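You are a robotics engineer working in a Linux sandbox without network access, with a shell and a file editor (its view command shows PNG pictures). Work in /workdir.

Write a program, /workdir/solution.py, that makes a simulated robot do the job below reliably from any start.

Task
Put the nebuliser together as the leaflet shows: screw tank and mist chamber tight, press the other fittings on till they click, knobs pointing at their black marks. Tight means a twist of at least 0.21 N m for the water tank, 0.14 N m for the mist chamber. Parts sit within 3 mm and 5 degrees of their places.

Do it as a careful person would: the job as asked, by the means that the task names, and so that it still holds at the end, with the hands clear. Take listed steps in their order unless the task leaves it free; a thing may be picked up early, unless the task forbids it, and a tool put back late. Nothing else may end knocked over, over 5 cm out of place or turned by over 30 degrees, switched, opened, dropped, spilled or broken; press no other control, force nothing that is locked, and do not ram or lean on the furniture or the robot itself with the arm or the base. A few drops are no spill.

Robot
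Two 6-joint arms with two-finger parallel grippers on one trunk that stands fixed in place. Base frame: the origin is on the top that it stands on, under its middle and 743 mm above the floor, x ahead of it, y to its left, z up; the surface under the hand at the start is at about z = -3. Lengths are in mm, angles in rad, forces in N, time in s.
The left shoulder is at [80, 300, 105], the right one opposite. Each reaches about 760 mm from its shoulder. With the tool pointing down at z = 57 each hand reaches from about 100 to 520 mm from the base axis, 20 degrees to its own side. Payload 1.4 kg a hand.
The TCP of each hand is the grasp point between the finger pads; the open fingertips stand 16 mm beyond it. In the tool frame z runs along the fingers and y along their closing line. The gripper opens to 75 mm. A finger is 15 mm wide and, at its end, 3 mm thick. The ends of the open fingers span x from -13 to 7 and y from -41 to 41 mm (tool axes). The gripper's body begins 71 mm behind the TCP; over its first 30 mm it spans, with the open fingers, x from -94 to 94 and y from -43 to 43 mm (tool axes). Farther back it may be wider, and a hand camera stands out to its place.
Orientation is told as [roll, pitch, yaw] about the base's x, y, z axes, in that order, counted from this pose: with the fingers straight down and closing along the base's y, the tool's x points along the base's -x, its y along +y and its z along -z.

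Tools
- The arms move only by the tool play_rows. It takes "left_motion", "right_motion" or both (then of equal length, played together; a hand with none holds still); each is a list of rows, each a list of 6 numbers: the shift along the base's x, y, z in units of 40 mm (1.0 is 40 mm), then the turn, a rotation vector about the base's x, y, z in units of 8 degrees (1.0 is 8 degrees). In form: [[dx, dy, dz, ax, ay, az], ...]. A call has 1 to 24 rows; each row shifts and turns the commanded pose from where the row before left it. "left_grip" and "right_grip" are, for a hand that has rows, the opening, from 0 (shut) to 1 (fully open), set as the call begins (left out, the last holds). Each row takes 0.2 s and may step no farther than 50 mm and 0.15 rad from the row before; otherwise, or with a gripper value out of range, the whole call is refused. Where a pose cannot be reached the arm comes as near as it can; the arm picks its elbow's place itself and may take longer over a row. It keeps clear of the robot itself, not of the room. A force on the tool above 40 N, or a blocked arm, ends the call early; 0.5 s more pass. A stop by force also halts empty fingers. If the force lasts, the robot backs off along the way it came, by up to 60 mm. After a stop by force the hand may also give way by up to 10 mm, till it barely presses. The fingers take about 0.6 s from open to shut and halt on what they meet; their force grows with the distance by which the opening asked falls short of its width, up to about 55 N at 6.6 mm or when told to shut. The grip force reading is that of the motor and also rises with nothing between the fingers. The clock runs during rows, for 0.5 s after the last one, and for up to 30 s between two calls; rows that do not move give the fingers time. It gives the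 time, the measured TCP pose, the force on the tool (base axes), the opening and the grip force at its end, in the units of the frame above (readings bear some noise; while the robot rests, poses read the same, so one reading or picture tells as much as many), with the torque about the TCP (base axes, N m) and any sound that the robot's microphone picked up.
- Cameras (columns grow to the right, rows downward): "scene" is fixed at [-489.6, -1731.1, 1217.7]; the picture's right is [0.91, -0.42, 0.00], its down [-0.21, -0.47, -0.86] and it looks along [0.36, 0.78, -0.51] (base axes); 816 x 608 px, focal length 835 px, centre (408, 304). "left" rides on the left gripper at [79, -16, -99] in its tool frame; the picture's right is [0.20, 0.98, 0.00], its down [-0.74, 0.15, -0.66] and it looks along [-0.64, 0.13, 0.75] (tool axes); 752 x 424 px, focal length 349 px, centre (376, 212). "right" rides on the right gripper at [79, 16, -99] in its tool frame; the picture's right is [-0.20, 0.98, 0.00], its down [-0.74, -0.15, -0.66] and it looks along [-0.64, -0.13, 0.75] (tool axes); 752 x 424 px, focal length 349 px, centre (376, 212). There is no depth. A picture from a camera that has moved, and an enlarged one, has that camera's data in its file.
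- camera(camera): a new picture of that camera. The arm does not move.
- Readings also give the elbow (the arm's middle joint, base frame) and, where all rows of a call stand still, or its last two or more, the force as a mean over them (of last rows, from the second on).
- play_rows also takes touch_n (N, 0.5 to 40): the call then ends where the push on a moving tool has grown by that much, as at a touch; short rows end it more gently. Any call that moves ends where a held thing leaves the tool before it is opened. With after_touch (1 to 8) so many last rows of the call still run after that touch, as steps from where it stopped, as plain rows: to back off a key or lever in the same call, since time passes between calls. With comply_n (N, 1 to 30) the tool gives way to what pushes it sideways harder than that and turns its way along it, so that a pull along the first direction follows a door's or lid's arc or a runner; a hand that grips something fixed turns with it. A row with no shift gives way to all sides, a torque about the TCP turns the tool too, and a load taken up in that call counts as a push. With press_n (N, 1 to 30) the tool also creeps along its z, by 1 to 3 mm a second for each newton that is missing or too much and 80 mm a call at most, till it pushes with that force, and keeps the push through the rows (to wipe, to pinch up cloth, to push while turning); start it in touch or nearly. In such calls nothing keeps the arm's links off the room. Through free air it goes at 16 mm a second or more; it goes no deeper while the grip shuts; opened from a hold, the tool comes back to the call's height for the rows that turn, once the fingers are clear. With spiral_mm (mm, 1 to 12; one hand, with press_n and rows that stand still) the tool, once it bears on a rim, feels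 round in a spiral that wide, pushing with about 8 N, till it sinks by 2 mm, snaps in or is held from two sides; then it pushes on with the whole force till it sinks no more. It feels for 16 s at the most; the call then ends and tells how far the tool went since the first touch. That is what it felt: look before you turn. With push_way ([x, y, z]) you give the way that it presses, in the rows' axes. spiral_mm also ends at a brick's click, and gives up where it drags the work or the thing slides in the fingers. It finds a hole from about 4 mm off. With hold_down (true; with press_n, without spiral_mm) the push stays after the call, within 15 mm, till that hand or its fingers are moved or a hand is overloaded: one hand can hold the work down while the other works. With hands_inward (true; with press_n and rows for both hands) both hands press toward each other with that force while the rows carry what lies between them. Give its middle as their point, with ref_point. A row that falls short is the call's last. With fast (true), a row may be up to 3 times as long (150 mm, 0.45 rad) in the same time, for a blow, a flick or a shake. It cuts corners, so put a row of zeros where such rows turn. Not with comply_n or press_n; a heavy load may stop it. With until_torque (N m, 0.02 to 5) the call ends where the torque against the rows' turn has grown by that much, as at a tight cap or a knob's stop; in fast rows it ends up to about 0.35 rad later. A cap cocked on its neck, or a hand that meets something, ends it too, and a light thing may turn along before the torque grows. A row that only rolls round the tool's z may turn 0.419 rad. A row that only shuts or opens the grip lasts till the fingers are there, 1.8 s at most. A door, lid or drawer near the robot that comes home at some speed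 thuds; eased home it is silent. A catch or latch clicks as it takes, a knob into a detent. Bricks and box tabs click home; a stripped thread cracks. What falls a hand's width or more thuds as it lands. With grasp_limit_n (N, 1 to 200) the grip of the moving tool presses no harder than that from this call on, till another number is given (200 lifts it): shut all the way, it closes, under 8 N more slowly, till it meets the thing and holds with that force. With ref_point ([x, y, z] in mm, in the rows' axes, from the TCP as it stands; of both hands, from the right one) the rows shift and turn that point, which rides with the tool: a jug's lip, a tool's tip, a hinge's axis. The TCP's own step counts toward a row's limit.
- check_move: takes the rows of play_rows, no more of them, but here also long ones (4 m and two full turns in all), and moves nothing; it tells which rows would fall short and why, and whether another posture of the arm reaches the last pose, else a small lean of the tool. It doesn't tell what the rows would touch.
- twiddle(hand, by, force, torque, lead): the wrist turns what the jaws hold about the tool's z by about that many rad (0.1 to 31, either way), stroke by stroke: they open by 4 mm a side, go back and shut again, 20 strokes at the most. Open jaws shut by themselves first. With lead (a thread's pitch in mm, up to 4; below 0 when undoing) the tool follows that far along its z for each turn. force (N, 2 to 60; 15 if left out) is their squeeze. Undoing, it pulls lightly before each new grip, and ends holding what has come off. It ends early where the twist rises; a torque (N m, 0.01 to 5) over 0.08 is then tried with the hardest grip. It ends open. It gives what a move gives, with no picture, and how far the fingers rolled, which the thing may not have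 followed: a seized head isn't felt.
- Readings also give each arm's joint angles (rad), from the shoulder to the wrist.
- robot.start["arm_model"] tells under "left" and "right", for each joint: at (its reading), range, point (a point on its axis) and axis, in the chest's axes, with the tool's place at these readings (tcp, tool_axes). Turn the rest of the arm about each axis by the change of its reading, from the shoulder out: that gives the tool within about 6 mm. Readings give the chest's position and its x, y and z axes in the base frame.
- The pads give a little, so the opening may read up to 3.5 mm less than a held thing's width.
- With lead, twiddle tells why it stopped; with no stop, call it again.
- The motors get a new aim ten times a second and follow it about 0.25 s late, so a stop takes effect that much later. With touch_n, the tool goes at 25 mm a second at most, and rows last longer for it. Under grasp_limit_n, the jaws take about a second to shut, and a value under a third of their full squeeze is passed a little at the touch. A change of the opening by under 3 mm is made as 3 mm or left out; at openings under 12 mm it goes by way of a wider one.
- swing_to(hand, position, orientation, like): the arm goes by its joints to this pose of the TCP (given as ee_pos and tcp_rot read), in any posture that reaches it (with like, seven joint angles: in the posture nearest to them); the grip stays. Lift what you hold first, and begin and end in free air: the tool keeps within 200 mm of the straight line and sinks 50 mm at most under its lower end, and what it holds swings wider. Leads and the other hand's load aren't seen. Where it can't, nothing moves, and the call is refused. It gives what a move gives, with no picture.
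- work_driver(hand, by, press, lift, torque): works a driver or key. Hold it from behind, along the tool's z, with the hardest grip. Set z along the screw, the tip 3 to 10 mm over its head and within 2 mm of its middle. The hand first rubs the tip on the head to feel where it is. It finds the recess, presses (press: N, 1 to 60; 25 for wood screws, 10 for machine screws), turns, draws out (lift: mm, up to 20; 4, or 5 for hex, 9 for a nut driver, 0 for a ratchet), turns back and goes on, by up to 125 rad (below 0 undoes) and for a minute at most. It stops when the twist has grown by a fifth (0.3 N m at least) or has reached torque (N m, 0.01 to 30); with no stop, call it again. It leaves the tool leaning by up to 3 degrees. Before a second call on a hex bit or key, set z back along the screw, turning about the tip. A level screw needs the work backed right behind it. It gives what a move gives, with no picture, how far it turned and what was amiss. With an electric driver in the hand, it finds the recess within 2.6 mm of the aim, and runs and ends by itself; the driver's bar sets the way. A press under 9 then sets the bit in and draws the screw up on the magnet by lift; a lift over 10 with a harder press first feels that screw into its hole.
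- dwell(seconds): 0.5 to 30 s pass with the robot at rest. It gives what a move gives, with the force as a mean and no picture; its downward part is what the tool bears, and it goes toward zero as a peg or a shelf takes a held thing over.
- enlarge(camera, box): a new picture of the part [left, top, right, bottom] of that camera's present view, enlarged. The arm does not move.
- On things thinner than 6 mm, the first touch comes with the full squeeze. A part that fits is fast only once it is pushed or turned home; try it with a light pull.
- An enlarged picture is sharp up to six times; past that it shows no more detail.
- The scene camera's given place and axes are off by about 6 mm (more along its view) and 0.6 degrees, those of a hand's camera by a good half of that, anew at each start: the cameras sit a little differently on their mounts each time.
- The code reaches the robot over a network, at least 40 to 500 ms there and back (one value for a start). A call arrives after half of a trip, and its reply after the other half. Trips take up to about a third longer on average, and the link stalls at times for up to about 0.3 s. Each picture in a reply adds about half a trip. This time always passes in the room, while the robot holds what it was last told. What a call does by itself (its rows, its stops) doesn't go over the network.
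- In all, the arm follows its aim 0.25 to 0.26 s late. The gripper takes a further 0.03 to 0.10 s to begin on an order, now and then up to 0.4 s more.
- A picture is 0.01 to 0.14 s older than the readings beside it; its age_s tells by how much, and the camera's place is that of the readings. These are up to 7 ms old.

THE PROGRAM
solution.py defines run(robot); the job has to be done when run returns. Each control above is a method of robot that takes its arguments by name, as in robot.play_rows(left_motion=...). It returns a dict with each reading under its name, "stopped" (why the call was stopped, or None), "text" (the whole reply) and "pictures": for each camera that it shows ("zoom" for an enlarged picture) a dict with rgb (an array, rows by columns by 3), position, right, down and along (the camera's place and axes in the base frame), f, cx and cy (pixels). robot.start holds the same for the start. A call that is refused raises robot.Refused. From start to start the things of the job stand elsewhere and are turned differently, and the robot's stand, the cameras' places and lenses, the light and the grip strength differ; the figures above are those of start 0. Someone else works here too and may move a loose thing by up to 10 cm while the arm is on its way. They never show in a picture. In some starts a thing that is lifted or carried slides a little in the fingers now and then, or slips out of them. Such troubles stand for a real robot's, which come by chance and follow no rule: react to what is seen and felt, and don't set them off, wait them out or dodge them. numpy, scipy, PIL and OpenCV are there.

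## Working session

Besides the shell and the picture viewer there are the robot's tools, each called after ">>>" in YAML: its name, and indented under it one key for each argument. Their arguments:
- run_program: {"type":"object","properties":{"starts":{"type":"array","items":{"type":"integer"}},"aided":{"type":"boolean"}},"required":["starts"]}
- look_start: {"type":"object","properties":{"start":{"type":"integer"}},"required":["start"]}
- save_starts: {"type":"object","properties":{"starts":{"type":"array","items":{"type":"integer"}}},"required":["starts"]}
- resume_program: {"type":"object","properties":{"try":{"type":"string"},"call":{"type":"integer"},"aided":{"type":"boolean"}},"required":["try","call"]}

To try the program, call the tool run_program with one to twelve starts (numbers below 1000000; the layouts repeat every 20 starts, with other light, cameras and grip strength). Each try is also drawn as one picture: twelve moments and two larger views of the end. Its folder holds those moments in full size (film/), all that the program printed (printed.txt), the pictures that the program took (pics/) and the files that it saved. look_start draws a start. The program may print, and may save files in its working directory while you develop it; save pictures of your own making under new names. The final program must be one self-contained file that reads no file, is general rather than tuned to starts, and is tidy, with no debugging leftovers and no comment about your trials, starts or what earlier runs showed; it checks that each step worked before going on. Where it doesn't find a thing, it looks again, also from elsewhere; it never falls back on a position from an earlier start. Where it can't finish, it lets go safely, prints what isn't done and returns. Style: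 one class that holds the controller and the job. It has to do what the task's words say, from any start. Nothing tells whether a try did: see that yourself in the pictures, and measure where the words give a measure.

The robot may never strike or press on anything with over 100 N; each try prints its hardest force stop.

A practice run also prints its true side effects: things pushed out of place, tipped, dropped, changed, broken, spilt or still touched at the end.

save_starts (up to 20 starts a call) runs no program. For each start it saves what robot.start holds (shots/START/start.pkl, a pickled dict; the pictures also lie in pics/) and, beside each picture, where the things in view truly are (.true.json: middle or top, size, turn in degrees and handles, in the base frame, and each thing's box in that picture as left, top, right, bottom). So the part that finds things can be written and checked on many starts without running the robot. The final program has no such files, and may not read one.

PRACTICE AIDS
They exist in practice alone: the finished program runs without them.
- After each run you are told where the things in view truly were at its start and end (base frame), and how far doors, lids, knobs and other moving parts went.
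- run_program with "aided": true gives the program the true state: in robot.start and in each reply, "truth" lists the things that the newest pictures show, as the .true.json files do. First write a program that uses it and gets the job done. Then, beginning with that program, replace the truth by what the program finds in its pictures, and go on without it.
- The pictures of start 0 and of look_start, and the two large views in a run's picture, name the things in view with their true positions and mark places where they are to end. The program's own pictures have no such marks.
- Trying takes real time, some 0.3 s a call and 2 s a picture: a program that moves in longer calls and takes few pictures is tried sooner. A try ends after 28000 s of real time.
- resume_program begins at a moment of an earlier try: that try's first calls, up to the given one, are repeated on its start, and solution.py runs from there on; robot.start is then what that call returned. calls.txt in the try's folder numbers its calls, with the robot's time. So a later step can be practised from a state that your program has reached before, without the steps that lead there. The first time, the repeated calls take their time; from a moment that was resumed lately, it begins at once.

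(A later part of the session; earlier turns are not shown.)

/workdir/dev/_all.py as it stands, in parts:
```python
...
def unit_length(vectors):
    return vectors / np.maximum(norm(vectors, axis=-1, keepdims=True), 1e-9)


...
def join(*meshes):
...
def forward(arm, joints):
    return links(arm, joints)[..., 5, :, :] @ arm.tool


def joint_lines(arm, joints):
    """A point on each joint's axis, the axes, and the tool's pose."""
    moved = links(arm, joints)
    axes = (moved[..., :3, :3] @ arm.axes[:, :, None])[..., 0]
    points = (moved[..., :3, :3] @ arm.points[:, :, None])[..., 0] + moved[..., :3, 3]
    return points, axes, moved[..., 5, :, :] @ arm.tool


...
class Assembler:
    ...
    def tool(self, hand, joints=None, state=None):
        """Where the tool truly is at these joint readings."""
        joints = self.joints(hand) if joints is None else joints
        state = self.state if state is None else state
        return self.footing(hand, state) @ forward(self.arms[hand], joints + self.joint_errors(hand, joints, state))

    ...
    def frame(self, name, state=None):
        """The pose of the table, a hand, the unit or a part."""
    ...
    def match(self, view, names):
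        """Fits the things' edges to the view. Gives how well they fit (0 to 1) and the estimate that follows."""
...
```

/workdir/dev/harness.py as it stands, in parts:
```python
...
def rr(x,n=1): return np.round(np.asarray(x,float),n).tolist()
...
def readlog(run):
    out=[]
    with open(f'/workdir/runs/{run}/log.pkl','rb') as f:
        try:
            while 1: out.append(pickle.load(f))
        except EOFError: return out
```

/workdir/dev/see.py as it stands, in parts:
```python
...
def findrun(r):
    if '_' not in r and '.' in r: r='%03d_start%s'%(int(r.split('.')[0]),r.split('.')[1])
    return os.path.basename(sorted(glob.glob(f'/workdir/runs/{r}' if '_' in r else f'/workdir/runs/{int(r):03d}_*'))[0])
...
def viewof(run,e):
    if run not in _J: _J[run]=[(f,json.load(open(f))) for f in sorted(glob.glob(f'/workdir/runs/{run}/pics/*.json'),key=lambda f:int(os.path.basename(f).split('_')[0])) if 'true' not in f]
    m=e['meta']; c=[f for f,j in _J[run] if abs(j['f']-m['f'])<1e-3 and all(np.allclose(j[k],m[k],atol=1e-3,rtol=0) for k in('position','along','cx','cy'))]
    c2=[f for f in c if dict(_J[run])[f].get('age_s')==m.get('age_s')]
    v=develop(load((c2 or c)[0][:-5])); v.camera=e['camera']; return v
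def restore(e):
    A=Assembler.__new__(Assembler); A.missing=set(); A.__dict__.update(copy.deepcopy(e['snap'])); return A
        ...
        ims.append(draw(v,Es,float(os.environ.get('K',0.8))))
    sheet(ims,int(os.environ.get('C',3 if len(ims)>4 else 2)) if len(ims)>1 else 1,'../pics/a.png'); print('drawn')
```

```bash
cd /workdir/dev && export OMP_NUM_THREADS=1 OPENBLAS_NUM_THREADS=1; cat > t_align.py <<'EOF'
from see import *
R={}
for d in sum((glob.glob(f'/workdir/runs/{int(r):03d}_*') for r in sys.argv[1:]),[]):
    last=None
    for e in readlog(os.path.basename(d)):
        if e['kind']=='pic': last=e
        if e['kind']=='align' and e['err']:
            A=restore(last); T=A.tool(last['camera']); y=unit_length(T[:3,1]*[1,1,0]); x=np.cross(y,UP)
            er=np.array(e['err'][:3]); off=A.frame('unit')[:3,:3]@np.array(e['where'][1])
            R.setdefault(e['name'],[]).append([er@x,er@y,er[2],e['err'][5] if len(e['err'])>5 else 0,off@x,off@y,e['where'][5] or 0])
print('name n | error ahead, side, up, yaw | true offset ahead, side, tilt')
for n in PARTS:
    a=np.array(R[n]); print('%-13s'%n,len(a),'mean',rr(a.mean(0)),'sd',rr(a.std(0)))
EOF
python t_align.py 34; cat calib.py | head -60; K=0.6 python see.py 34.59 192 707 759 842 862 865
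```

```text
name n | error ahead, side, up, yaw | true offset ahead, side, tilt
water tank    10 mean [-0.5, -0.3, 0.8, 0.0, 0.8, 0.1, 0.7] sd [0.7, 0.3, 0.6, 0.0, 0.8, 0.2, 0.5]
dose cup      10 mean [-0.4, 0.1, 0.6, 0.0, 0.3, -0.5, 0.2] sd [1.1, 0.4, 1.1, 0.0, 1.2, 0.5, 0.4]
mist baffle   10 mean [0.5, 0.2, 0.3, 0.0, -0.5, -0.3, 0.2] sd [0.5, 0.3, 0.5, 0.0, 0.6, 0.7, 0.4]
mist chamber  20 mean [0.6, 0.2, 0.1, 0.0, -0.5, -0.4, 0.0] sd [0.6, 0.5, 0.6, 0.0, 0.8, 0.6, 0.2]
air filter    10 mean [-1.3, 0.1, 0.9, 0.0, 1.3, -0.1, 0.3] sd [0.7, 0.6, 0.8, 0.0, 0.6, 0.7, 0.5]
battery pack  16 mean [2.2, -0.1, -1.2, 0.2, -2.1, 0.2, 0.9] sd [0.8, 0.4, 0.5, 63.4, 0.7, 1.2, 0.2]
filter cover  20 mean [-0.2, -0.0, 0.4, 0.0, 0.2, 0.2, 0.1] sd [0.4, 0.4, 0.4, 0.0, 0.4, 0.6, 0.3]
timer knob    10 mean [0.6, -0.0, -0.2, -0.0, -0.8, 0.3, 0.1] sd [0.4, 0.4, 0.4, 1.7, 0.6, 0.4, 0.3]
mist knob     10 mean [1.1, -0.1, -0.6, -0.1, -1.2, 0.2, 0.0] sd [0.4, 0.6, 0.5, 1.1, 0.4, 0.8, 0.0]
pleated tube  10 mean [0.9, 0.1, -0.0, 0.0, -0.9, -0.2, 0.1] sd [0.4, 0.3, 0.7, 0.0, 0.7, 0.6, 0.3]
mouthpiece    10 mean [-0.5, -0.3, 0.7, 0.1, 0.4, 0.1, 0.3] sd [0.7, 0.5, 0.4, 0.8, 0.8, 0.6, 0.5]
# calib.py part RUNS.. [save]: refines the float literals of a shape function against logged views
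from see import *
import re,full
FN={'unit':'unit_shape()','water tank':'tank_shape()','dose cup':'cup_shape()','mist baffle':'baffle_shape()','mist chamber':'chamber_shape()','air filter':'filter_shape()','battery pack':'battery_shape()','filter cover':'cover_shape()','mist knob':'knob_shape("teal")','timer knob':'knob_shape("orange")','pleated tube':'tube_shape()','mouthpiece':'mouthpiece_shape()'}
class Par:
    def __init__(s,name):
        s.all=open('/workdir/src/b_shapes.py').read(); f=FN[name].split('(')[0]
        s.a=s.all.index('def '+f); s.b=s.all.index('\n\n\n',s.a); s.src=s.all[s.a:s.b]
        s.keys=list(dict.fromkeys(re.findall(r'\d+\.\d+',s.src))); s.p0=np.array([float(k) for k in s.keys])
    def text(s,p,fmt=repr): return re.sub(r'\d+\.\d+',lambda m:fmt(float(p[s.keys.index(m.group())])),s.src)
    def mesh(s,p,name):
        g=dict(vars(full)); exec(s.text(p),g); return eval(FN[name],g)
    def save(s,p):
        a=open('/workdir/src/b_shapes.py').read(); open('/workdir/src/b_shapes.py','w').write(a.replace(s.src,s.text(p,lambda v:repr(round(v,2)))))
yawof=lambda T:np.arctan2(T[1,0],T[0,0])
def gather(names,runs,most=60):
    views=[]
    for run in runs:
        L=readlog(run); M=[e for e in L if e['kind']=='match']
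        dy=np.median([wrap(yawof(restore(e).frame('unit'))-np.radians(e['truth']['unit']['yaw'])) for e in M[12::15] if 'unit' in e['snap']['anchors']])
        es={}
        for e in M:
            if e['names'][0] in names and e['q']>0.45: es.setdefault(e['pic'],e)
        views+=[(run,e,dy) for e in es.values()]
    if len(views)>most: views=[views[i] for i in np.linspace(0,len(views)-1,most).astype(int)]
    out=[]
    for run,e,dy in views:
        A=restore(e); n=e['names'][0]; t=e['truth']; c=A.anchors[n][0]; ns=[n]
        A.forget('size',[0.002]); A.state[0]=t['unit']['size'][0]/230-1
        if n=='unit': A.doubt(n,[2,2,.02]); ns=e['names']
        else:
            if t[n]['tilt']>3: continue
            if c=='unit':
                if norm(Dev.where(SimpleNamespace(robot=SimpleNamespace(truth=t)),n)[1])>2.5: continue
                y=np.radians(t[n]['yaw']-t['unit']['yaw']); k=0.05 if PARTS[n].fit!='rest' else 1
                A.believe(n,'unit',A.seat(n)@pose(axes=rot_z(y)),[k,k,.1,.002,.002,.007]); ns=[n]+[o for o in A.assembly() if o!=n]; A.doubt('unit',[1,1,.01])
            else:
                T=A.frame(n); T=T@pose(axes=rot_z(wrap(np.radians(t[n]['yaw'])+dy-yawof(T)))) if PARTS[n].keyed else T
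                A.believe(n,c,T,[2,2,1.5,.015,.015,.008] if c in HANDS else [3,3,1.5,.004,.004,.008])
        v=viewof(run,e); v.rgb=v.rgb.astype(np.float16); out.append(SimpleNamespace(A=A,v=v,names=ns,tag=(run[4:],e['pic'],c)))
    return out
def one(V,dV):
    A=V.A; v=copy.copy(V.v); v.rgb=v.rgb.astype(np.float32); got={}; real=full.fit_edges
    def spy(view,edges_at,slopes): r=real(view,edges_at,slopes); got.update(at=edges_at,slopes=slopes,guess=r.guess); return r
    full.fit_edges=spy; m=A.match(v,V.names); full.fit_edges=real
    if m.quality<0.35: return None
    E=got['at'](got['guess'],v,3); places,weights=find_edges(v,E,5); near=weights*np.exp(-.5*(places/one.blur)**2); tot=near.sum(1)
    res=(near*places).sum(1)/(tot+1e-9); W=tot/(tot+.12); J=edge_slopes(v,E,got['slopes'],E.normal)
    x,y,z=E.point.T; n=E.normal; pull=np.c_[n,-(n[:,0]*x+n[:,1]*y)/z]*(v.f/z)[:,None]; d=dV[V.names[0]]; o=E.body==0
    Jp=np.zeros((len(z),len(d))); D=E.share[o]*d[:,E.ends[o,0]]+(1-E.share[o])*d[:,E.ends[o,1]]
    Jp[o]=np.einsum('pnk,nk->np',D,pull[o]@A.in_view(v.camera,V.names[:1],m.state)[0][:3,:3])
    w=W/4; C=np.linalg.inv(np.eye(J.shape[1])+J.T@(J*w[:,None])); B=Jp.T@(J*w[:,None]); gx=J.T@(w*res)-got['guess']
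    return Jp.T@(Jp*w[:,None])-B@C@B.T,Jp.T@(w*res)-B@C@gx,(W[o].mean(),np.sqrt((W*res**2)[o].sum()/(1e-9+W[o].sum())),m.surprise)
if __name__=='__main__':
    names=[n for n in FN if sys.argv[1] in n]; runs=[os.path.basename(d) for r in sys.argv[2:] if r!='save' for d in glob.glob(f'/workdir/runs/{int(r):03d}_*')]
    views=gather(names,runs,int(os.environ.get('N',60))); P=Par(names[0]); p=P.p0.copy(); pin=np.diag(1/np.where(P.p0<0.4,0.1,1.0)**2); its=int(os.environ.get('IT',7))
    for it in range(its):
        one.blur=max(2.5-it*.5,1); dV={}
        for n in names: SHAPES[n]=P.mesh(p,n); dV[n]=np.array([(P.mesh(p+1e-3*e,n).points-SHAPES[n].points)/1e-3 for e in np.eye(len(p))])
        R=[r for r in(one(V,dV) for V in views) if r]
192 dose cup [0.65, 1.26]; 707 pleated tube [0.53, 0.43]; 759 pleated tube [0.7, 0.21]; 842 mouthpiece [0.74, 1.87]; 862 mouthpiece [0.74, 6.65]; 865 mouthpiece [0.63, 0.23]; 865 unit [0.77, 1.24]; drawn
```

View /workdir/pics/a.png

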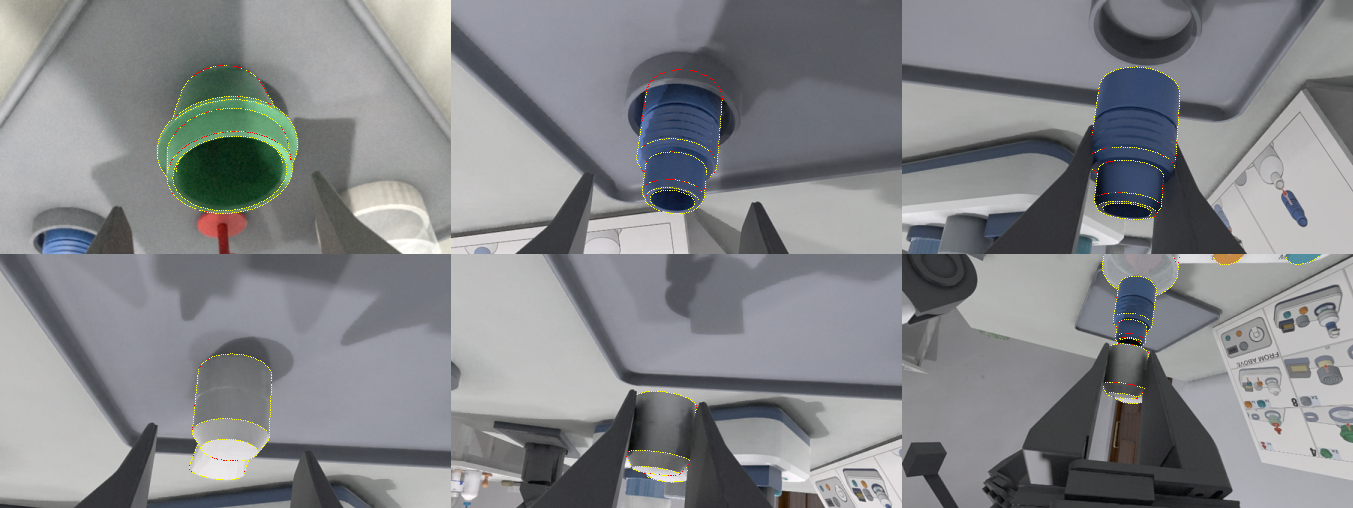

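```bash
cd /workdir/dev && export OMP_NUM_THREADS=1 OPENBLAS_NUM_THREADS=1; cat mv.py; cat > gr.py <<'EOF'
# gr.py RUN part first last: tool in the part's frame (as last seen before `first`) after each call
from see import *
L=readlog(findrun(sys.argv[1])); name=[n for n in PARTS if sys.argv[2] in n][0]; a,b=int(sys.argv[3]),int(sys.argv[4])
e=max((e for e in L if e['kind']=='match' and e['pic']==a and e['names'][0]==name),key=lambda e:e['q']); A=restore(e); A.state=A.match(viewof(findrun(sys.argv[1]),e),e['names']).state; P=A.frame(name)
for e in L:
    if e['kind']=='play' and a<=e['n']<=b:
        h=e['hand']; T=A.tool(h,e['m1']); y=unit_length(T[:3,1]*[1,1,0]); x=np.cross(y,UP); d=T[:3,3]-P[:3,3]; r=e['reading']
        print(e['n'],len(e['commands']),rr([d@x,d@y,d[2]]),'F',rr(r[h+'_force'],0),'w',r[h+'_gripper_width'],r[h+'_grasp_force'])
EOF
python gr.py 34.59 cup 192 226 | tr -d ',' ; python gr.py 34.59 tube 707 740 | tr -d ',' | awk 'NR%2==1 || $NF>5'; python gr.py 34.59 mouth 842 862 | tr -d ','
```

```text
# mv.py RUN lo hi: true moves of things, by picture
from see import *
run=findrun(sys.argv[1]); lo,hi=map(int,sys.argv[2:4]); last={}
for e in readlog(run):
    if e['kind']!='pic': continue
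    o=[]
    for n,t in e['truth'].items():
        x=np.r_[t['centre'],t.get('tilt',0),t['yaw']/2]
        if n in last and abs(x-last[n]).max()>=3: o.append(f"{n[-7:]}{rr(t['centre'],0)}y{t['yaw']:.0f}t{t.get('tilt')}".replace('.0','').replace(',',''))
        last[n]=x
    if o and lo<=e['n']<=hi: print(e['n'],e['camera'][0],*o)
193 6 [-7.2 -3.7 66.2] F [-1.0 -5.0 -3.0] w 63.9 0.1
194 8 [-5.8 -2.2 65.1] F [-2.0 -6.0 -1.0] w 63.9 0.1
195 4 [-2.1 -1.5 49.9] F [1.0 -1.0 1.0] w 63.9 0.1
196 6 [-2.1 -2.4 53.7] F [-1.0 -3.0 -3.0] w 63.9 0.0
197 8 [1.0 0.7 52.0] F [0.0 -1.0 2.0] w 63.9 0.0
198 4 [-1.0 -0.2 55.4] F [-1.0 -3.0 -3.0] w 63.9 0.1
199 9 [-5.5 -5.2 43.9] F [-1.0 -2.0 1.0] w 63.9 0.0
200 8 [-1.9 0.8 56.6] F [-0.0 -1.0 -3.0] w 63.9 0.0
201 10 [1.6 -4.1 49.7] F [-4.0 -6.0 -1.0] w 63.9 0.0
202 6 [-1.3 0.8 56.0] F [0.0 -0.0 -3.0] w 63.9 0.0
203 9 [-8.6 -3.4 40.5] F [-6.0 -10.0 -2.0] w 63.9 0.1
204 8 [-8.3 -4.5 40.3] F [-3.0 -4.0 1.0] w 48.9 10.1
205 4 [-8.3 -4.4 40.3] F [-2.0 -4.0 -1.0] w 58.8 0.1
206 7 [-8.8 -2.2 47.5] F [1.0 0.0 -3.0] w 58.8 0.0
207 8 [-14.3 -4.7 38.0] F [0.0 -0.0 1.0] w 58.8 0.1
208 8 [-8.0 -0.6 51.7] F [0.0 -0.0 -2.0] w 58.8 0.0
209 11 [-13.3 -4.9 38.7] F [-3.0 -4.0 0.0] w 58.8 0.1
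210 8 [-8.1 -1.3 49.2] F [0.0 -1.0 -3.0] w 58.8 0.1
211 9 [-12.5 -4.9 39.1] F [-0.0 -1.0 2.0] w 58.8 0.0
212 7 [-7.4 -1.0 51.4] F [2.0 2.0 -2.0] w 58.8 0.0
213 11 [-12.2 -5.9 38.4] F [-0.0 0.0 2.0] w 58.8 0.0
214 8 [-11.8 -6.5 36.7] F [-2.0 -4.0 0.0] w 48.6 8.0
215 4 [-11.8 -6.5 36.8] F [-1.0 -2.0 0.0] w 58.5 0.1
216 7 [-11.8 -5.1 45.0] F [0.0 -1.0 -4.0] w 58.5 0.0
217 8 [-15.1 -6.3 34.5] F [-2.0 -2.0 0.0] w 58.5 0.1
218 7 [-12.4 -4.6 43.6] F [-1.0 -1.0 -3.0] w 58.5 0.1
219 7 [-13.0 -5.2 39.4] F [-0.0 0.0 2.0] w 58.5 0.0
220 6 [-9.8 -3.5 48.0] F [1.0 2.0 -1.0] w 58.5 0.1
221 11 [-14.1 -6.7 39.3] F [-1.0 1.0 3.0] w 58.5 0.0
222 6 [-12.2 -4.5 45.0] F [1.0 -1.0 -2.0] w 58.5 0.1
223 8 [-13.0 -7.0 38.9] F [-1.0 0.0 2.0] w 58.5 0.1
224 4 [-15.7 -7.0 53.6] F [-1.0 0.0 -2.0] w 58.5 0.0
225 2 [97.7 212.5 266.6] F [-1.0 -0.0 -3.0] w 14.4 0.1
226 2 [-14.8 -6.5 53.4] F [1.0 1.0 0.0] w 58.5 0.1
708 7 [1.5 1.2 31.4] F [-1.0 0.0 2.0] w 48.6 0.2
710 8 [1.3 -1.9 33.7] F [1.0 -2.0 1.0] w 48.6 0.1
712 8 [1.0 -1.6 34.6] F [2.0 -3.0 0.0] w 48.6 0.0
714 7 [-0.2 -1.4 33.5] F [2.0 -3.0 1.0] w 48.6 0.0
716 8 [-2.1 0.6 26.9] F [0.0 -0.0 2.0] w 48.6 0.1
717 8 [-2.2 0.6 26.9] F [-2.0 -1.0 2.0] w 42.3 51.3
718 4 [-2.0 0.7 26.2] F [-0.0 -2.0 2.0] w 52.2 0.0
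720 8 [-4.5 0.8 21.3] F [-1.0 -2.0 4.0] w 52.2 0.0
722 8 [-4.0 0.1 22.7] F [-1.0 0.0 1.0] w 52.2 0.0
724 9 [-4.2 0.8 21.8] F [-0.0 -4.0 3.0] w 52.2 0.1
726 8 [-4.7 0.5 22.7] F [-0.0 -2.0 2.0] w 52.2 0.0
727 8 [-4.5 0.6 22.5] F [-3.0 -0.0 3.0] w 42.3 51.2
728 4 [-4.5 0.6 22.5] F [-4.0 -1.0 2.0] w 52.5 0.0
730 7 [-4.4 0.8 20.7] F [-0.0 -1.0 3.0] w 52.5 0.1
732 8 [-7.4 1.2 21.2] F [-2.0 -1.0 3.0] w 52.5 0.1
734 7 [-5.3 0.8 23.7] F [-1.0 -1.0 2.0] w 52.5 0.1
736 6 [-5.2 0.6 22.3] F [-1.0 -1.0 2.0] w 52.5 0.1
738 2 [-24.8 -1.1 56.9] F [1.0 0.0 1.0] w 52.5 0.1
740 13 [-81.8 148.1 266.4] F [1.0 -2.0 -3.0] w 52.5 0.0
843 8 [-25.4 -3.1 51.1] F [-3.0 -1.0 -2.0] w 48.6 0.0
844 11 [-24.9 -3.8 46.9] F [-4.0 -1.0 -2.0] w 48.6 0.1
845 9 [-24.7 -3.3 50.8] F [-3.0 -1.0 -2.0] w 48.6 0.1
846 10 [-24.3 -3.0 48.2] F [-2.0 0.0 -2.0] w 48.6 0.0
847 8 [-23.8 -1.2 59.9] F [-1.0 -2.0 -3.0] w 48.6 0.1
848 16 [-24.7 -2.6 49.7] F [-6.0 -2.0 -4.0] w 48.6 0.1
849 8 [-24.2 -1.9 60.5] F [-0.0 -2.0 -2.0] w 48.6 0.2
850 13 [-25.1 -3.2 50.5] F [-2.0 -1.0 -2.0] w 48.6 0.1
851 7 [1.0 -1.9 18.4] F [-0.0 4.0 10.0] w 48.6 0.7
852 7 [0.8 -1.0 25.3] F [-1.0 -1.0 -2.0] w 48.6 0.1
853 7 [2.6 0.4 18.9] F [-3.0 0.0 0.0] w 48.6 0.0
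854 7 [-1.6 2.5 28.0] F [0.0 -0.0 -2.0] w 48.6 0.0
855 13 [2.5 2.3 21.1] F [-3.0 0.0 -0.0] w 48.6 0.0
856 6 [0.5 0.6 29.6] F [0.0 -1.0 -2.0] w 48.6 0.1
857 10 [4.2 3.9 21.4] F [-4.0 0.0 -1.0] w 48.6 0.0
858 7 [-2.7 3.8 31.9] F [-5.0 1.0 -2.0] w 48.6 0.1
859 14 [0.0 -1.2 18.2] F [-3.0 2.0 8.0] w 48.6 0.1
860 8 [2.5 -3.6 17.8] F [0.0 3.0 5.0] w 27.0 51.5
861 7 [3.9 -4.1 60.9] F [-0.0 -1.0 -3.0] w 27.0 51.5
```

```bash
cd /workdir/dev && export OMP_NUM_THREADS=1 OPENBLAS_NUM_THREADS=1; cat > jl.py <<'EOF'
from see import *
L=readlog(findrun(sys.argv[1])); a,b=int(sys.argv[2]),int(sys.argv[3]); ref=None
f=lambda x:' '.join('%4d'%round(1000*v) for v in x)
for e in L:
    if e['kind']=='pic' and a-3<=e['n']<=b+3: print('band',e['n'],f(e['snap']['band'][e['camera']][0]),'|',f(e['snap']['band'][e['camera']][1]))
    if e['kind']=='play' and a<=e['n']<=b:
        if ref is None: ref=e['m1']
        print(e['n'],'%2d'%len(e['commands']),'q',f(e['m1']-ref),'| lead',f(e['commands'][-1]-e['m1']),'| t',e['reading']['time_s'])
EOF
python jl.py 34.59 195 213; python jl.py 34.59 851 860
```

```text
band 192   -3  -12  -10  -10   -9   -7 |    3   10   12    8    9    8
195  4 q    0    0    0    0    0    0 | lead   10   24  -10   -6  -13   20 | t 436.0
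196  6 q    0   -2  -12   15    8    6 | lead   15    5  -29   16   11   23 | t 437.8
197  8 q    2    0   -6   -5   -6    3 | lead   10   28  -20    2   -8   21 | t 440.0
198  4 q    6   -1  -20   19   12   10 | lead   12    8  -25   14    8   22 | t 441.3
199  9 q   -7    5   13   -3    0   -6 | lead    4   26  -15    3  -11    6 | t 443.7
200  8 q    7  -10   -9   13   10   13 | lead   12   -1  -39   20    9   22 | t 445.9
201 10 q   -5    9  -13   -2   -1   -9 | lead    4   24  -26    6  -11    8 | t 448.4
202  6 q    9   -1  -22   23   13   12 | lead   12   -6  -29   13    6   23 | t 450.2
203  9 q   -3    8   21    0    0   -8 | lead    3   26  -26    7  -12   10 | t 452.7
204  8 q   -6    8   21   -1   -3  -10 | lead    6   26  -26    9  -10   12 | t 456.1
205  4 q   -6    8   21   -1   -3  -10 | lead    6   26  -26    9  -10   12 | t 457.6
206  7 q    1    0    6   21    7    1 | lead   13  -10  -31   16    9   19 | t 459.6
207  8 q   -5    8   28   15    0  -20 | lead    0   24   -8   -2  -14    8 | t 461.8
208  8 q    7   -7    1   25   13   -1 | lead    9   -5  -27   12    4   19 | t 464.0
209 11 q   -8    1   38    1   -7  -19 | lead    2   30  -22    9   -9    9 | t 466.7
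210  8 q    4   -6   10   15    8   -3 | lead   11   -4  -35   20    7   19 | t 468.9
211  9 q   -6    4   32    4   -1  -14 | lead    1   30  -19    9  -12    5 | t 471.3
212  7 q    6   -3   -5   28   14    0 | lead    7   -5  -24   10    1   17 | t 473.2
213 11 q   -8    9   27    8    1  -13 | lead    3   27  -17    8  -16    6 | t 476.0
851  7 q    0    0    0    0    0    0 | lead  -23   11   25  -13  -21  -28 | t 1784.8
852  7 q  -10   -6  -28   45  -12  -16 | lead  -32  -16  -14   23  -42  -36 | t 1786.8
853  7 q  -13   23  -18   11  -23  -29 | lead  -36   -9  -15    9  -43  -31 | t 1788.8
854  7 q  -13  -23  -28   46   11   -3 | lead  -32  -26  -17   25  -26  -21 | t 1790.9
855 13 q  -16   18  -22   13  -19  -23 | lead  -35   -7  -14    9  -49  -35 | t 1794.1
856  6 q  -16  -26  -29   49  -12   -9 | lead  -32  -20  -19   25  -30  -16 | t 1795.8
857 10 q  -18   11  -13   -9  -24  -21 | lead  -36   -4  -15    0  -48  -38 | t 1798.4
858  7 q  -18  -32  -40   66   14   -5 | lead  -32  -10  -12   12  -31  -23 | t 1800.5
859 14 q  -33   -1   10   -7  -44  -30 | lead  -23    8   11   -3  -29  -32 | t 1803.8
860  8 q  -29    5   10   -9  -59  -26 | lead  -27    1   11   -1  -15  -35 | t 1806.2
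band 862  -28  -35  -14  -51  -43  -34 |    0    1   48   16   -4  -12
```

```bash
cd /workdir/dev && export OMP_NUM_THREADS=1 OPENBLAS_NUM_THREADS=1; cat > drift.py <<'EOF'
from see import *
f=lambda x:' '.join('%4d'%round(1000*v) for v in x)
for r in sys.argv[1:]:
  for d in sorted(glob.glob(f'/workdir/runs/{int(r):03d}_*')):
    L=[e for e in readlog(os.path.basename(d)) if e['kind']=='play']; o=''
    for h in HANDS:
        E=[e for e in L if e['hand']==h and not e['reading']['stopped']]; lead=np.array([e['commands'][-1]-e['m1'] for e in E])
        o+=' | '+h[0]+' '+' '.join('%d'%round(1000*np.median(c[:,0])) for c in np.array_split(lead,12))
    print(d[-11:],o)
EOF
python drift.py 34 30; python - <<'EOF'
from see import *
f=lambda x:' '.join('%4d'%round(1000*v) for v in x)
for e in readlog('034_start59'):
    if e['kind']=='play' and e['hand']=='right' and e['n']<196: print(e['n'],len(e['commands']),f(e['commands'][-1]-e['m1']),e['reading']['right_ee_pos'],rr(e['m1'],2))
EOF
```

```text
034_start10  | l 2 2 1 3 3 3 4 4 2 0 -2 -5 | r 1 2 -3 -1 -2 -1 1 -6 -1 -6 1 -3
034_start11  | l 0 -4 -3 -2 -3 -3 -1 -3 -1 -1 0 0 | r -2 4 6 2 1 -1 2 0 2 -6 -3 -5
034_start12  | l 0 1 0 5 9 3 5 1 -3 -1 -1 -2 | r 6 10 6 9 9 -6 10 3 13 11 12 17
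034_start13  | l -2 -4 -2 -3 -1 -4 -4 0 -3 0 -4 -5 | r 3 3 5 3 -1 3 -6 -2 6 0 -2 -4
034_start15  | l -1 0 0 -3 1 -5 -4 -5 -5 -7 -3 -4 | r -5 -2 -5 -11 -28 4 5 -2 -16 -7 2 -2
034_start18  | l -2 -1 -5 -1 1 4 9 1 8 1 -3 -2 | r 2 -2 -2 -2 -3 -3 -3 -6 -5 -3 -2 -6
034_start54  | l 3 -1 -2 1 1 5 6 4 -2 -1 1 -1 | r 1 9 -4 2 -2 -10 5 8 1 0 -2 5
034_start56  | l 3 -4 -3 -4 0 0 1 -2 -1 -2 0 0 | r -9 13 6 0 -1 0 -13 -4 -3 -2 -4 6
034_start57  | l -3 -2 2 2 4 6 6 2 -2 -4 -1 1 | r 5 10 2 8 12 8 5 7 9 3 4 8
034_start59  | l -1 -4 -3 -4 -2 -1 0 -7 -7 -6 -32 -2 | r 6 7 20 19 -2 -7 -5 -6 -4 -6 -6 -7
/030_start0  | l -3 -5 -5 -1 0 -1 -6 -5 -4 3 0 0 | r -3 -7 -1 -5 -4 -4 -6 1 3 -4 -2 3
/030_start1  | l -2 0 -4 0 0 -3 -3 -2 1 0 -1 0 | r -2 -3 0 5 3 -1 -8 -6 4 2 -3 -5
030_start10  | l 1 1 2 1 -3 -3 -3 -1 -2 -2 2 0 | r -4 -1 4 0 -2 -3 -1 0 -5 0 -5 -7
/030_start2  | l -1 -2 -6 0 -3 -2 -2 -3 3 1 2 4 | r 4 6 2 1 1 2 0 0 6 -2 3 2
/030_start3  | l -2 -1 1 0 -1 0 -2 -1 2 -2 -1 0 | r -3 -3 -2 -2 -4 -2 -2 -2 1 1 -2 -3
/030_start4  | l -1 1 0 0 -3 -4 -1 -3 2 0 -1 -2 | r -1 -6 -8 -9 -3 5 7 -3 2 2 7 1
/030_start6  | l -4 -3 -3 -3 -6 -4 -1 -4 -4 1 1 2 | r 0 2 -4 -4 -4 -2 -8 4 -4 -3 -8 -1
/030_start7  | l 0 2 2 -1 0 4 1 0 2 1 1 -1 | r -1 1 -2 -2 -2 -4 3 4 -1 -3 -4 -1
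/030_start8  | l 1 2 1 2 2 -3 2 0 0 -3 -2 -1 | r 1 2 0 -1 -1 5 7 -1 -6 -5 -4 -6
/030_start9  | l -2 -3 -3 -10 -9 -10 -7 -10 -3 -7 -5 -4 | r 4 -2 -2 -4 -4 -6 -1 -5 -5 -6 -4 -7
5 12  -10   -7    6   -9   -3  -10 [259.7, -301.1, 268.7] [0.0, -0.66, 1.82, 1.18, 1.58, 0.0]
13 12    8    6    6    7    6    9 [204.8, -161.3, 147.9] [0.77, -0.36, 2.02, 1.2, 1.59, 0.05]
15 11   -5    5  -10    9   -9   -7 [261.7, -165.0, 130.2] [0.6, -0.06, 1.84, 1.3, 1.39, -0.85]
17 19    7   -9    9  -11   13   12 [223.7, -111.9, 96.0] [0.97, -0.19, 2.1, 1.02, 1.95, 0.97]
19 12  -15    0   -8    3  -16  -17 [252.2, -294.6, 251.0] [0.0, -0.67, 1.86, 1.21, 1.54, 0.01]
29 14    7   11  -14    7   -5    8 [213.4, -118.8, 168.0] [0.83, 0.02, 1.63, 1.46, 1.53, 0.04]
35 12   -1    0    4   -6   -1   -5 [210.8, -286.2, 141.1] [0.04, -0.33, 2.03, 1.4, 1.55, 0.07]
42 21    3    3   -8    3   -5  -10 [283.1, -311.6, 144.2] [0.12, -0.12, 1.86, 1.48, 1.53, -1.58]
49 35   -1  -11    9   -7    2   11 [297.4, -350.4, 149.8] [-0.39, 0.01, 1.73, 1.47, 1.55, 1.09]
52 20    5   -5   10  -10    0   -9 [252.3, -305.5, 249.7] [-0.03, -0.67, 1.87, 1.2, 1.57, 0.01]
61 14    5   13  -13   -3  -11   -5 [307.5, -85.1, 87.0] [0.69, 0.17, 1.78, 0.96, 1.49, -0.15]
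63 8    3    9   12   -8  -11    8 [305.0, -84.0, 60.1] [0.7, 0.18, 1.87, 0.85, 1.49, -0.14]
64 10    0   25   40  -46   -6    4 [303.2, -87.3, 54.0] [0.7, 0.19, 1.89, 0.84, 1.49, -0.14]
66 7    1  -12   -9    4    0    1 [306.1, -87.9, 93.5] [0.69, 0.16, 1.76, 0.99, 1.49, -0.15]
79 17    6  -10    1   14   -1   10 [251.8, -379.5, 245.5] [-0.39, -0.61, 1.86, 1.17, 1.58, 0.01]
191 24   13   28  -34    6   -6   17 [222.2, 107.8, 55.7] [1.18, 0.56, 1.37, 0.91, 1.53, 0.01]
193 6   14   15  -33   24    9   24 [220.9, 107.1, 57.6] [1.18, 0.56, 1.37, 0.93, 1.54, 0.01]
194 8    9   20  -21    5  -12   19 [220.0, 109.0, 56.5] [1.18, 0.56, 1.36, 0.92, 1.53, 0.01]
195 4   10   24  -10   -6  -13   20 [220.7, 112.8, 41.4] [1.18, 0.59, 1.38, 0.88, 1.53, 0.02]
```

```bash
cd /workdir/dev && export OMP_NUM_THREADS=1 OPENBLAS_NUM_THREADS=1; python - <<'EOF'
from see import *
f=lambda x:' '.join('%4d'%round(1000*v) for v in x)
def show(run,h,cond):
  L=readlog(run); arm=[e for e in L if e['kind']=='pic'][0]['snap']['arms'][h]
  for e in L:
    if e['kind']=='play' and e['hand']==h and cond(e['n']) and abs(e['m1']-e['m0']).max()>0.12:
        r=e['reading']; print(e['n'],len(e['commands']),f(e['commands'][-1]-e['m1']),'|raw',f(np.array(r[h+'_joint angles'])[JOINTS]-e['m1']),'|dp',rr(forward(arm,e['commands'][-1])[:3,3]-r[h+'_ee_pos'],0),rr(e['m1'],1))
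show('034_start59','right',lambda n:190<n<470); print(); show('034_start59','left',lambda n:n>735)
EOF
```

```text
191 24   13   28  -34    6   -6   17 |raw    1   -1    0    0    0    0 |dp [-5.0, 9.0, -3.0] [1.2, 0.6, 1.4, 0.9, 1.5, 0.0]
227 13   24   -5   -2   19    4   37 |raw   -1    2    0   -1    0    1 |dp [-7.0, 1.0, 2.0] [0.7, -0.2, 1.8, 1.4, 1.5, 0.0]
229 13   35  -15    9    0   14   32 |raw    0    0    1   -1    0    1 |dp [-3.0, 6.0, -1.0] [-0.0, -0.7, 1.8, 1.2, 1.5, -0.0]
246 7    8  -18    7   26    0   18 |raw    0    0    1    0    0    0 |dp [-7.0, 6.0, -2.0] [-0.4, -0.6, 1.8, 1.2, 1.6, 0.0]
311 27    5   39  -60   18   -5   12 |raw    0    0    1    1    0   -1 |dp [-2.0, 9.0, -1.0] [1.3, 0.7, 1.1, 0.9, 1.5, 0.0]
315 10    8   37  -56   18   -5   11 |raw    0    0    0   -1    0    1 |dp [-4.0, 8.0, -3.0] [1.3, 0.9, 1.0, 0.8, 1.5, 0.0]
325 8    3   55  -87   44   -3   10 |raw    0    0    0    1   -1    0 |dp [-1.0, 5.0, -4.0] [1.3, 0.9, 0.8, 1.0, 1.5, 0.0]
327 18   19  -10    8   13    8   33 |raw    2    1    1    0   -1    1 |dp [-6.0, 0.0, -1.0] [0.7, -0.4, 2.1, 1.1, 1.8, 0.5]
386 24   19   14    1    9  -14   29 |raw    0    0    0   -1   -1    0 |dp [-5.0, 4.0, -4.0] [0.8, -0.2, 2.1, 1.1, 2.0, 1.3]
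387 24    6   14   -2  -21  -30   35 |raw    0    0    0    0    0    0 |dp [0.0, 9.0, -4.0] [0.8, -0.0, 2.0, 1.5, 2.0, 2.0]
391 33   21    8  -15    3   -2   26 |raw    1    1   -1   -1    0    0 |dp [-1.0, 5.0, 2.0] [0.4, -0.2, 2.1, 1.2, 1.0, -1.3]
400 24   21   -4   28   11   19   18 |raw    0    0    0    0    0    0 |dp [-10.0, -4.0, -9.0] [0.5, -0.4, 2.3, 0.9, 1.3, -0.5]
401 24   23   18   12   46    5   17 |raw    1    0   -1   -1   -1    1 |dp [-14.0, -5.0, -10.0] [0.7, -0.4, 2.3, 0.8, 1.6, 0.2]
402 24   23   18    2   21   -1   18 |raw    0    1    0   -1    0    0 |dp [-7.0, 1.0, -5.0] [0.8, -0.3, 2.2, 1.0, 2.0, 0.9]
404 25   15   18   -4   -7  -15   18 |raw    1    0    0    0   -1    0 |dp [-2.0, 7.0, -4.0] [0.8, -0.1, 2.1, 1.3, 2.1, 1.6]
406 14    1   69  -49   53  -55  192 |raw    2    0    0    0   -1    0 |dp [-0.0, 10.0, -4.0] [0.8, -0.1, 2.0, 1.4, 2.1, 1.8]
411 32   -6    6  -10   12  -10  -10 |raw    0    1    0   -1    0    0 |dp [0.0, 0.0, 2.0] [0.5, -0.2, 2.1, 1.1, 1.0, -1.3]
423 24   63  -76   88  -87  169  389 |raw    1    1    0   -1   -1    1 |dp [-11.0, -8.0, -11.0] [0.5, -0.3, 2.2, 1.0, 1.1, -0.9]
425 24   11    4   21   41   -5    3 |raw    1    0    1    0    0    1 |dp [-14.0, -6.0, -10.0] [0.6, -0.4, 2.3, 0.8, 1.5, -0.1]
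426 24   13   17    2   40  -26    6 |raw    2    1    0   -1   -1    1 |dp [-12.0, -2.0, -6.0] [0.8, -0.4, 2.3, 0.9, 1.9, 0.6]
428 25    5   11    2    0  -43    6 |raw    1   -1    0   -1   -1    0 |dp [-6.0, 5.0, -4.0] [0.8, -0.2, 2.1, 1.2, 2.1, 1.4]
429 22   -1   15   -3  -26  -44   25 |raw    1    0    1   -1    0    0 |dp [0.0, 10.0, -5.0] [0.8, -0.0, 2.0, 1.4, 2.0, 2.0]
433 33   -3    7  -13   10  -10   -9 |raw    0    0    1    0    0    1 |dp [1.0, 2.0, 2.0] [0.5, -0.2, 2.1, 1.1, 1.0, -1.3]
444 24    7    4   29   25   -2   -6 |raw    1    1    0   -1    0    0 |dp [-13.0, -6.0, -11.0] [0.6, -0.4, 2.3, 0.8, 1.3, -0.5]
445 24   11   17   13   51  -18    3 |raw    0    1    1    0   -1    0 |dp [-15.0, -6.0, -10.0] [0.7, -0.4, 2.3, 0.8, 1.7, 0.2]
446 24   11   17    3   23  -30    4 |raw    0    1    1   -1    0    1 |dp [-10.0, 1.0, -6.0] [0.8, -0.3, 2.2, 1.0, 2.0, 0.9]
448 25    5   24   -8   -3  -39   27 |raw    0    1    1   -1    0    1 |dp [-3.0, 8.0, -5.0] [0.8, -0.1, 2.1, 1.3, 2.1, 1.7]
449 14  -15   24   -9  -11  -43   65 |raw    0    1    1    1    0    0 |dp [2.0, 7.0, -5.0] [0.8, -0.0, 2.0, 1.4, 2.0, 1.9]
452 13  -13  -10    9  -13  -12  -18 |raw    0    0    0    0   -1    0 |dp [1.0, -1.0, -0.0] [0.8, -0.3, 2.3, 0.9, 1.9, 0.8]
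465 10    0   -7  -13    9    9    3 |raw    0    1    1    0   -1    1 |dp [1.0, -1.0, 5.0] [1.0, -0.3, 2.0, 1.3, 2.0, 1.1]
467 16   -5    3   -6   -1   -5   -8 |raw    0    0    1    0    0   -1 |dp [2.0, -1.0, 0.0] [-0.3, 0.1, 1.8, 1.3, 1.5, 0.0]
469 7   -6   -6    7  -13    6    3 |raw    1    1    0   -1   -1    0 |dp [0.0, -3.0, -0.0] [-0.3, 0.0, 2.1, 0.8, 1.6, 0.3]

737 7    0  -35   -5   -2   10   -4 |raw    0    0    0    0    0    0 |dp [4.0, -0.0, 11.0] [0.5, -0.2, 2.3, 0.5, 1.7, 0.1]
740 13  -28  -24   -5   -8  -24  -29 |raw    0    0    0    0    0    0 |dp [-2.0, 3.0, 7.0] [0.0, -0.7, 1.9, 1.2, 1.6, -0.0]
744 13    4  -16    7   -9   -5   -2 |raw   -2    0    1    0    1   -1 |dp [-1.0, -2.0, 2.0] [0.5, 0.2, 1.7, 1.3, 1.6, -0.0]
746 14  -25  -24    7   -8  -41  -26 |raw    0    0    0    0    0   -1 |dp [3.0, 0.0, 7.0] [0.3, -0.0, 2.1, 0.8, 1.2, -1.1]
748 7  -13   -3    6   -4  -34   -5 |raw   -1    0    1    1    0    0 |dp [-1.0, -1.0, 1.0] [0.4, 0.1, 2.2, 0.6, 1.2, -1.0]
758 7  -18  -28   -8   11  -20  -18 |raw   -1    0   -1   -1    0   -1 |dp [3.0, 2.0, 11.0] [0.4, 0.0, 2.1, 0.8, 1.2, -1.0]
761 20    5  -55   47  -52   10    4 |raw    0   -1    0    0   -1   -1 |dp [-0.0, -1.0, 15.0] [1.2, 0.6, 0.9, 1.2, 1.6, -0.0]
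813 21  -18  -21   12  -32  -17  -24 |raw   -1    0    1    0    0    0 |dp [2.0, 2.0, 4.0] [0.0, -0.7, 1.9, 1.1, 1.6, -0.0]
830 6  -21   -5   -9  -20  -19  -19 |raw    0    1    1    1    0    0 |dp [3.0, 3.0, 7.0] [-0.2, -0.7, 1.9, 1.1, 1.6, -0.0]
839 16   -2  -22   10    1   -2   -7 |raw   -2    0   -1    0    0    0 |dp [-1.0, 2.0, 2.0] [0.9, -0.2, 2.1, 1.1, 1.6, 0.0]
841 13  -47  -14    4    3  -52  -48 |raw    0   -1    1    0    0    0 |dp [3.0, 1.0, 4.0] [0.5, -0.5, 2.5, 0.7, 1.1, -1.0]
851 7  -23   11   25  -13  -21  -28 |raw    0   -1    1    2    0    0 |dp [-3.0, 5.0, -8.0] [0.6, -0.3, 2.6, 0.5, 1.1, -0.9]
861 7  -36  -12  -19   21  -30  -34 |raw   -1    0    0    1    0    1 |dp [6.0, 1.0, 9.0] [0.6, -0.4, 2.5, 0.6, 1.1, -0.9]
864 19    3  -40   38  -49   13   -3 |raw   -1   -1    1    1    0    0 |dp [1.0, -0.0, 10.0] [1.2, 0.3, 1.2, 0.9, 1.7, 0.1]
910 19    0  -20   17  -15   -9  -11 |raw   -1    0    1    0    0   -1 |dp [-1.0, -1.0, -0.0] [0.0, -0.7, 1.9, 1.2, 1.6, -0.0]
```

```bash
cd /workdir/dev && export OMP_NUM_THREADS=1 OPENBLAS_NUM_THREADS=1; cat > drift.py <<'EOF'
from see import *
import matplotlib; matplotlib.use('Agg'); import matplotlib.pyplot as plt
EOF
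python drift.py 2>&1 | tail -1; cat > drift.py <<'EOF'
from see import *
def offsets(run,h):
    L=readlog(run); arm=[e for e in L if e['kind']=='pic'][0]['snap']['arms'][h]; out=[]
    for e in L:
        if e['kind']=='play' and e['hand']==h:
            r=e['reading']; p,a,T=joint_lines(arm,e['m1']); Jv=np.cross(a,T[:3,3]-p)
            lead=-(Jv@r[h+'_force']+a@r[h+'_torque']*1000)/STIFFNESS
            out.append([e['n'],*((e['commands'][-1]-e['m1']-lead)@Jv)])
    return np.array(out)
rows=[]
for r in sys.argv[1:]:
    for h in HANDS:
        o=offsets(findrun(r),h); im=np.full((110,1400,3),255,np.uint8); im[55]=0; im[0]=128
        for n in range(0,900,100): im[:,int(n*1.5)]=200
        for n,*d in o:
            for k in range(3): cv2.circle(im,(int(n*1.5),int(55-np.clip(d[k],-13,13)*4)),1,[(255,0,0),(0,160,0),(0,0,255)][k],-1)
        cv2.putText(im,r+h,(5,15),0,.5,(0,0,0)); rows.append(im)
cv2.imwrite('../pics/a.png',np.vstack(rows)[...,::-1])
EOF
python drift.py 34.59 34.15 34.12; sed -n '191p;715,716p' ../runs/034_start59/calls.txt | cut -c1-400
```

```text
ModuleNotFoundError: No module named 'matplotlib'
191 430.3 s play_rows
715 1514.7 s play_rows
716 1516.9 s play_rows
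```

View /workdir/pics/a.png

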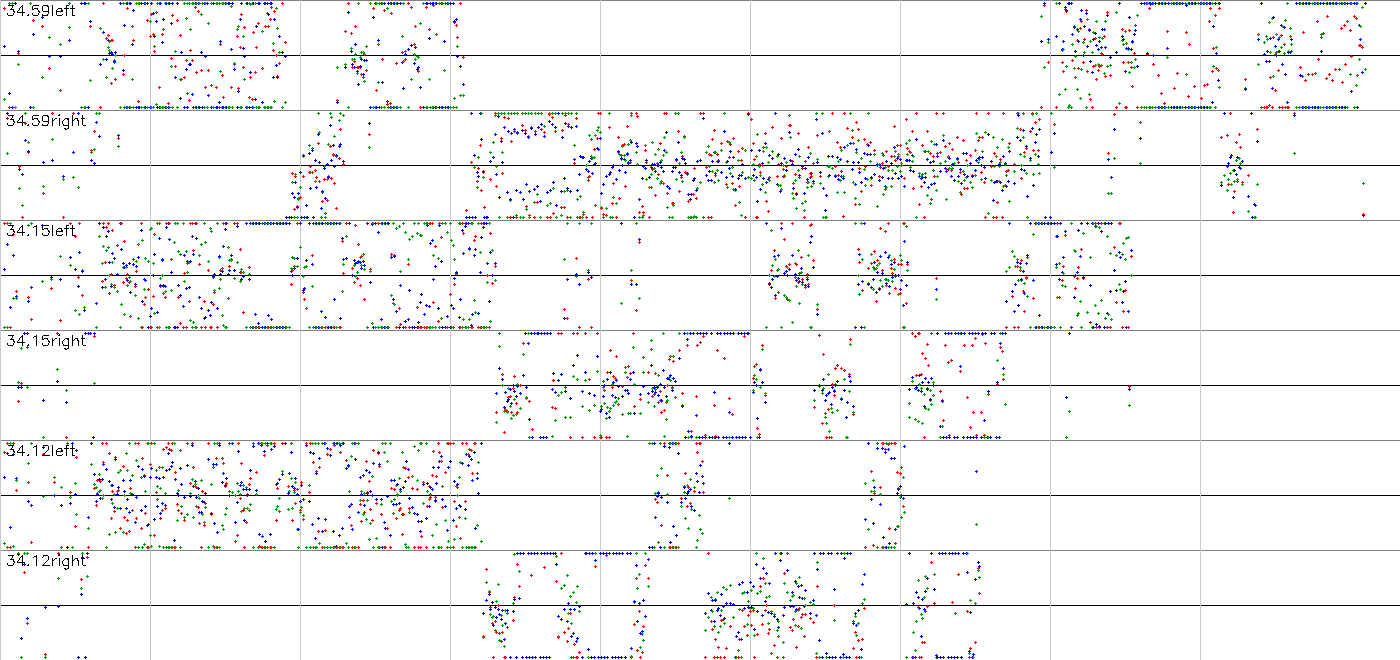

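```bash
cd /workdir/dev && export OMP_NUM_THREADS=1 OPENBLAS_NUM_THREADS=1; python - <<'EOF'
s=open('drift.py').read()
s=s.replace("lead=-(Jv@r[h+'_force']+a@r[h+'_torque']*1000)/STIFFNESS","q=e['m0'].copy()\n            for c in e['commands']: q=np.clip(q,c-.85*STICKING,c+.85*STICKING)\n            lead=e['commands'][-1]-q")
open('drift.py','w').write(s)
EOF
python drift.py 34.59 34.15 34.12
```

```text
(no output)
```

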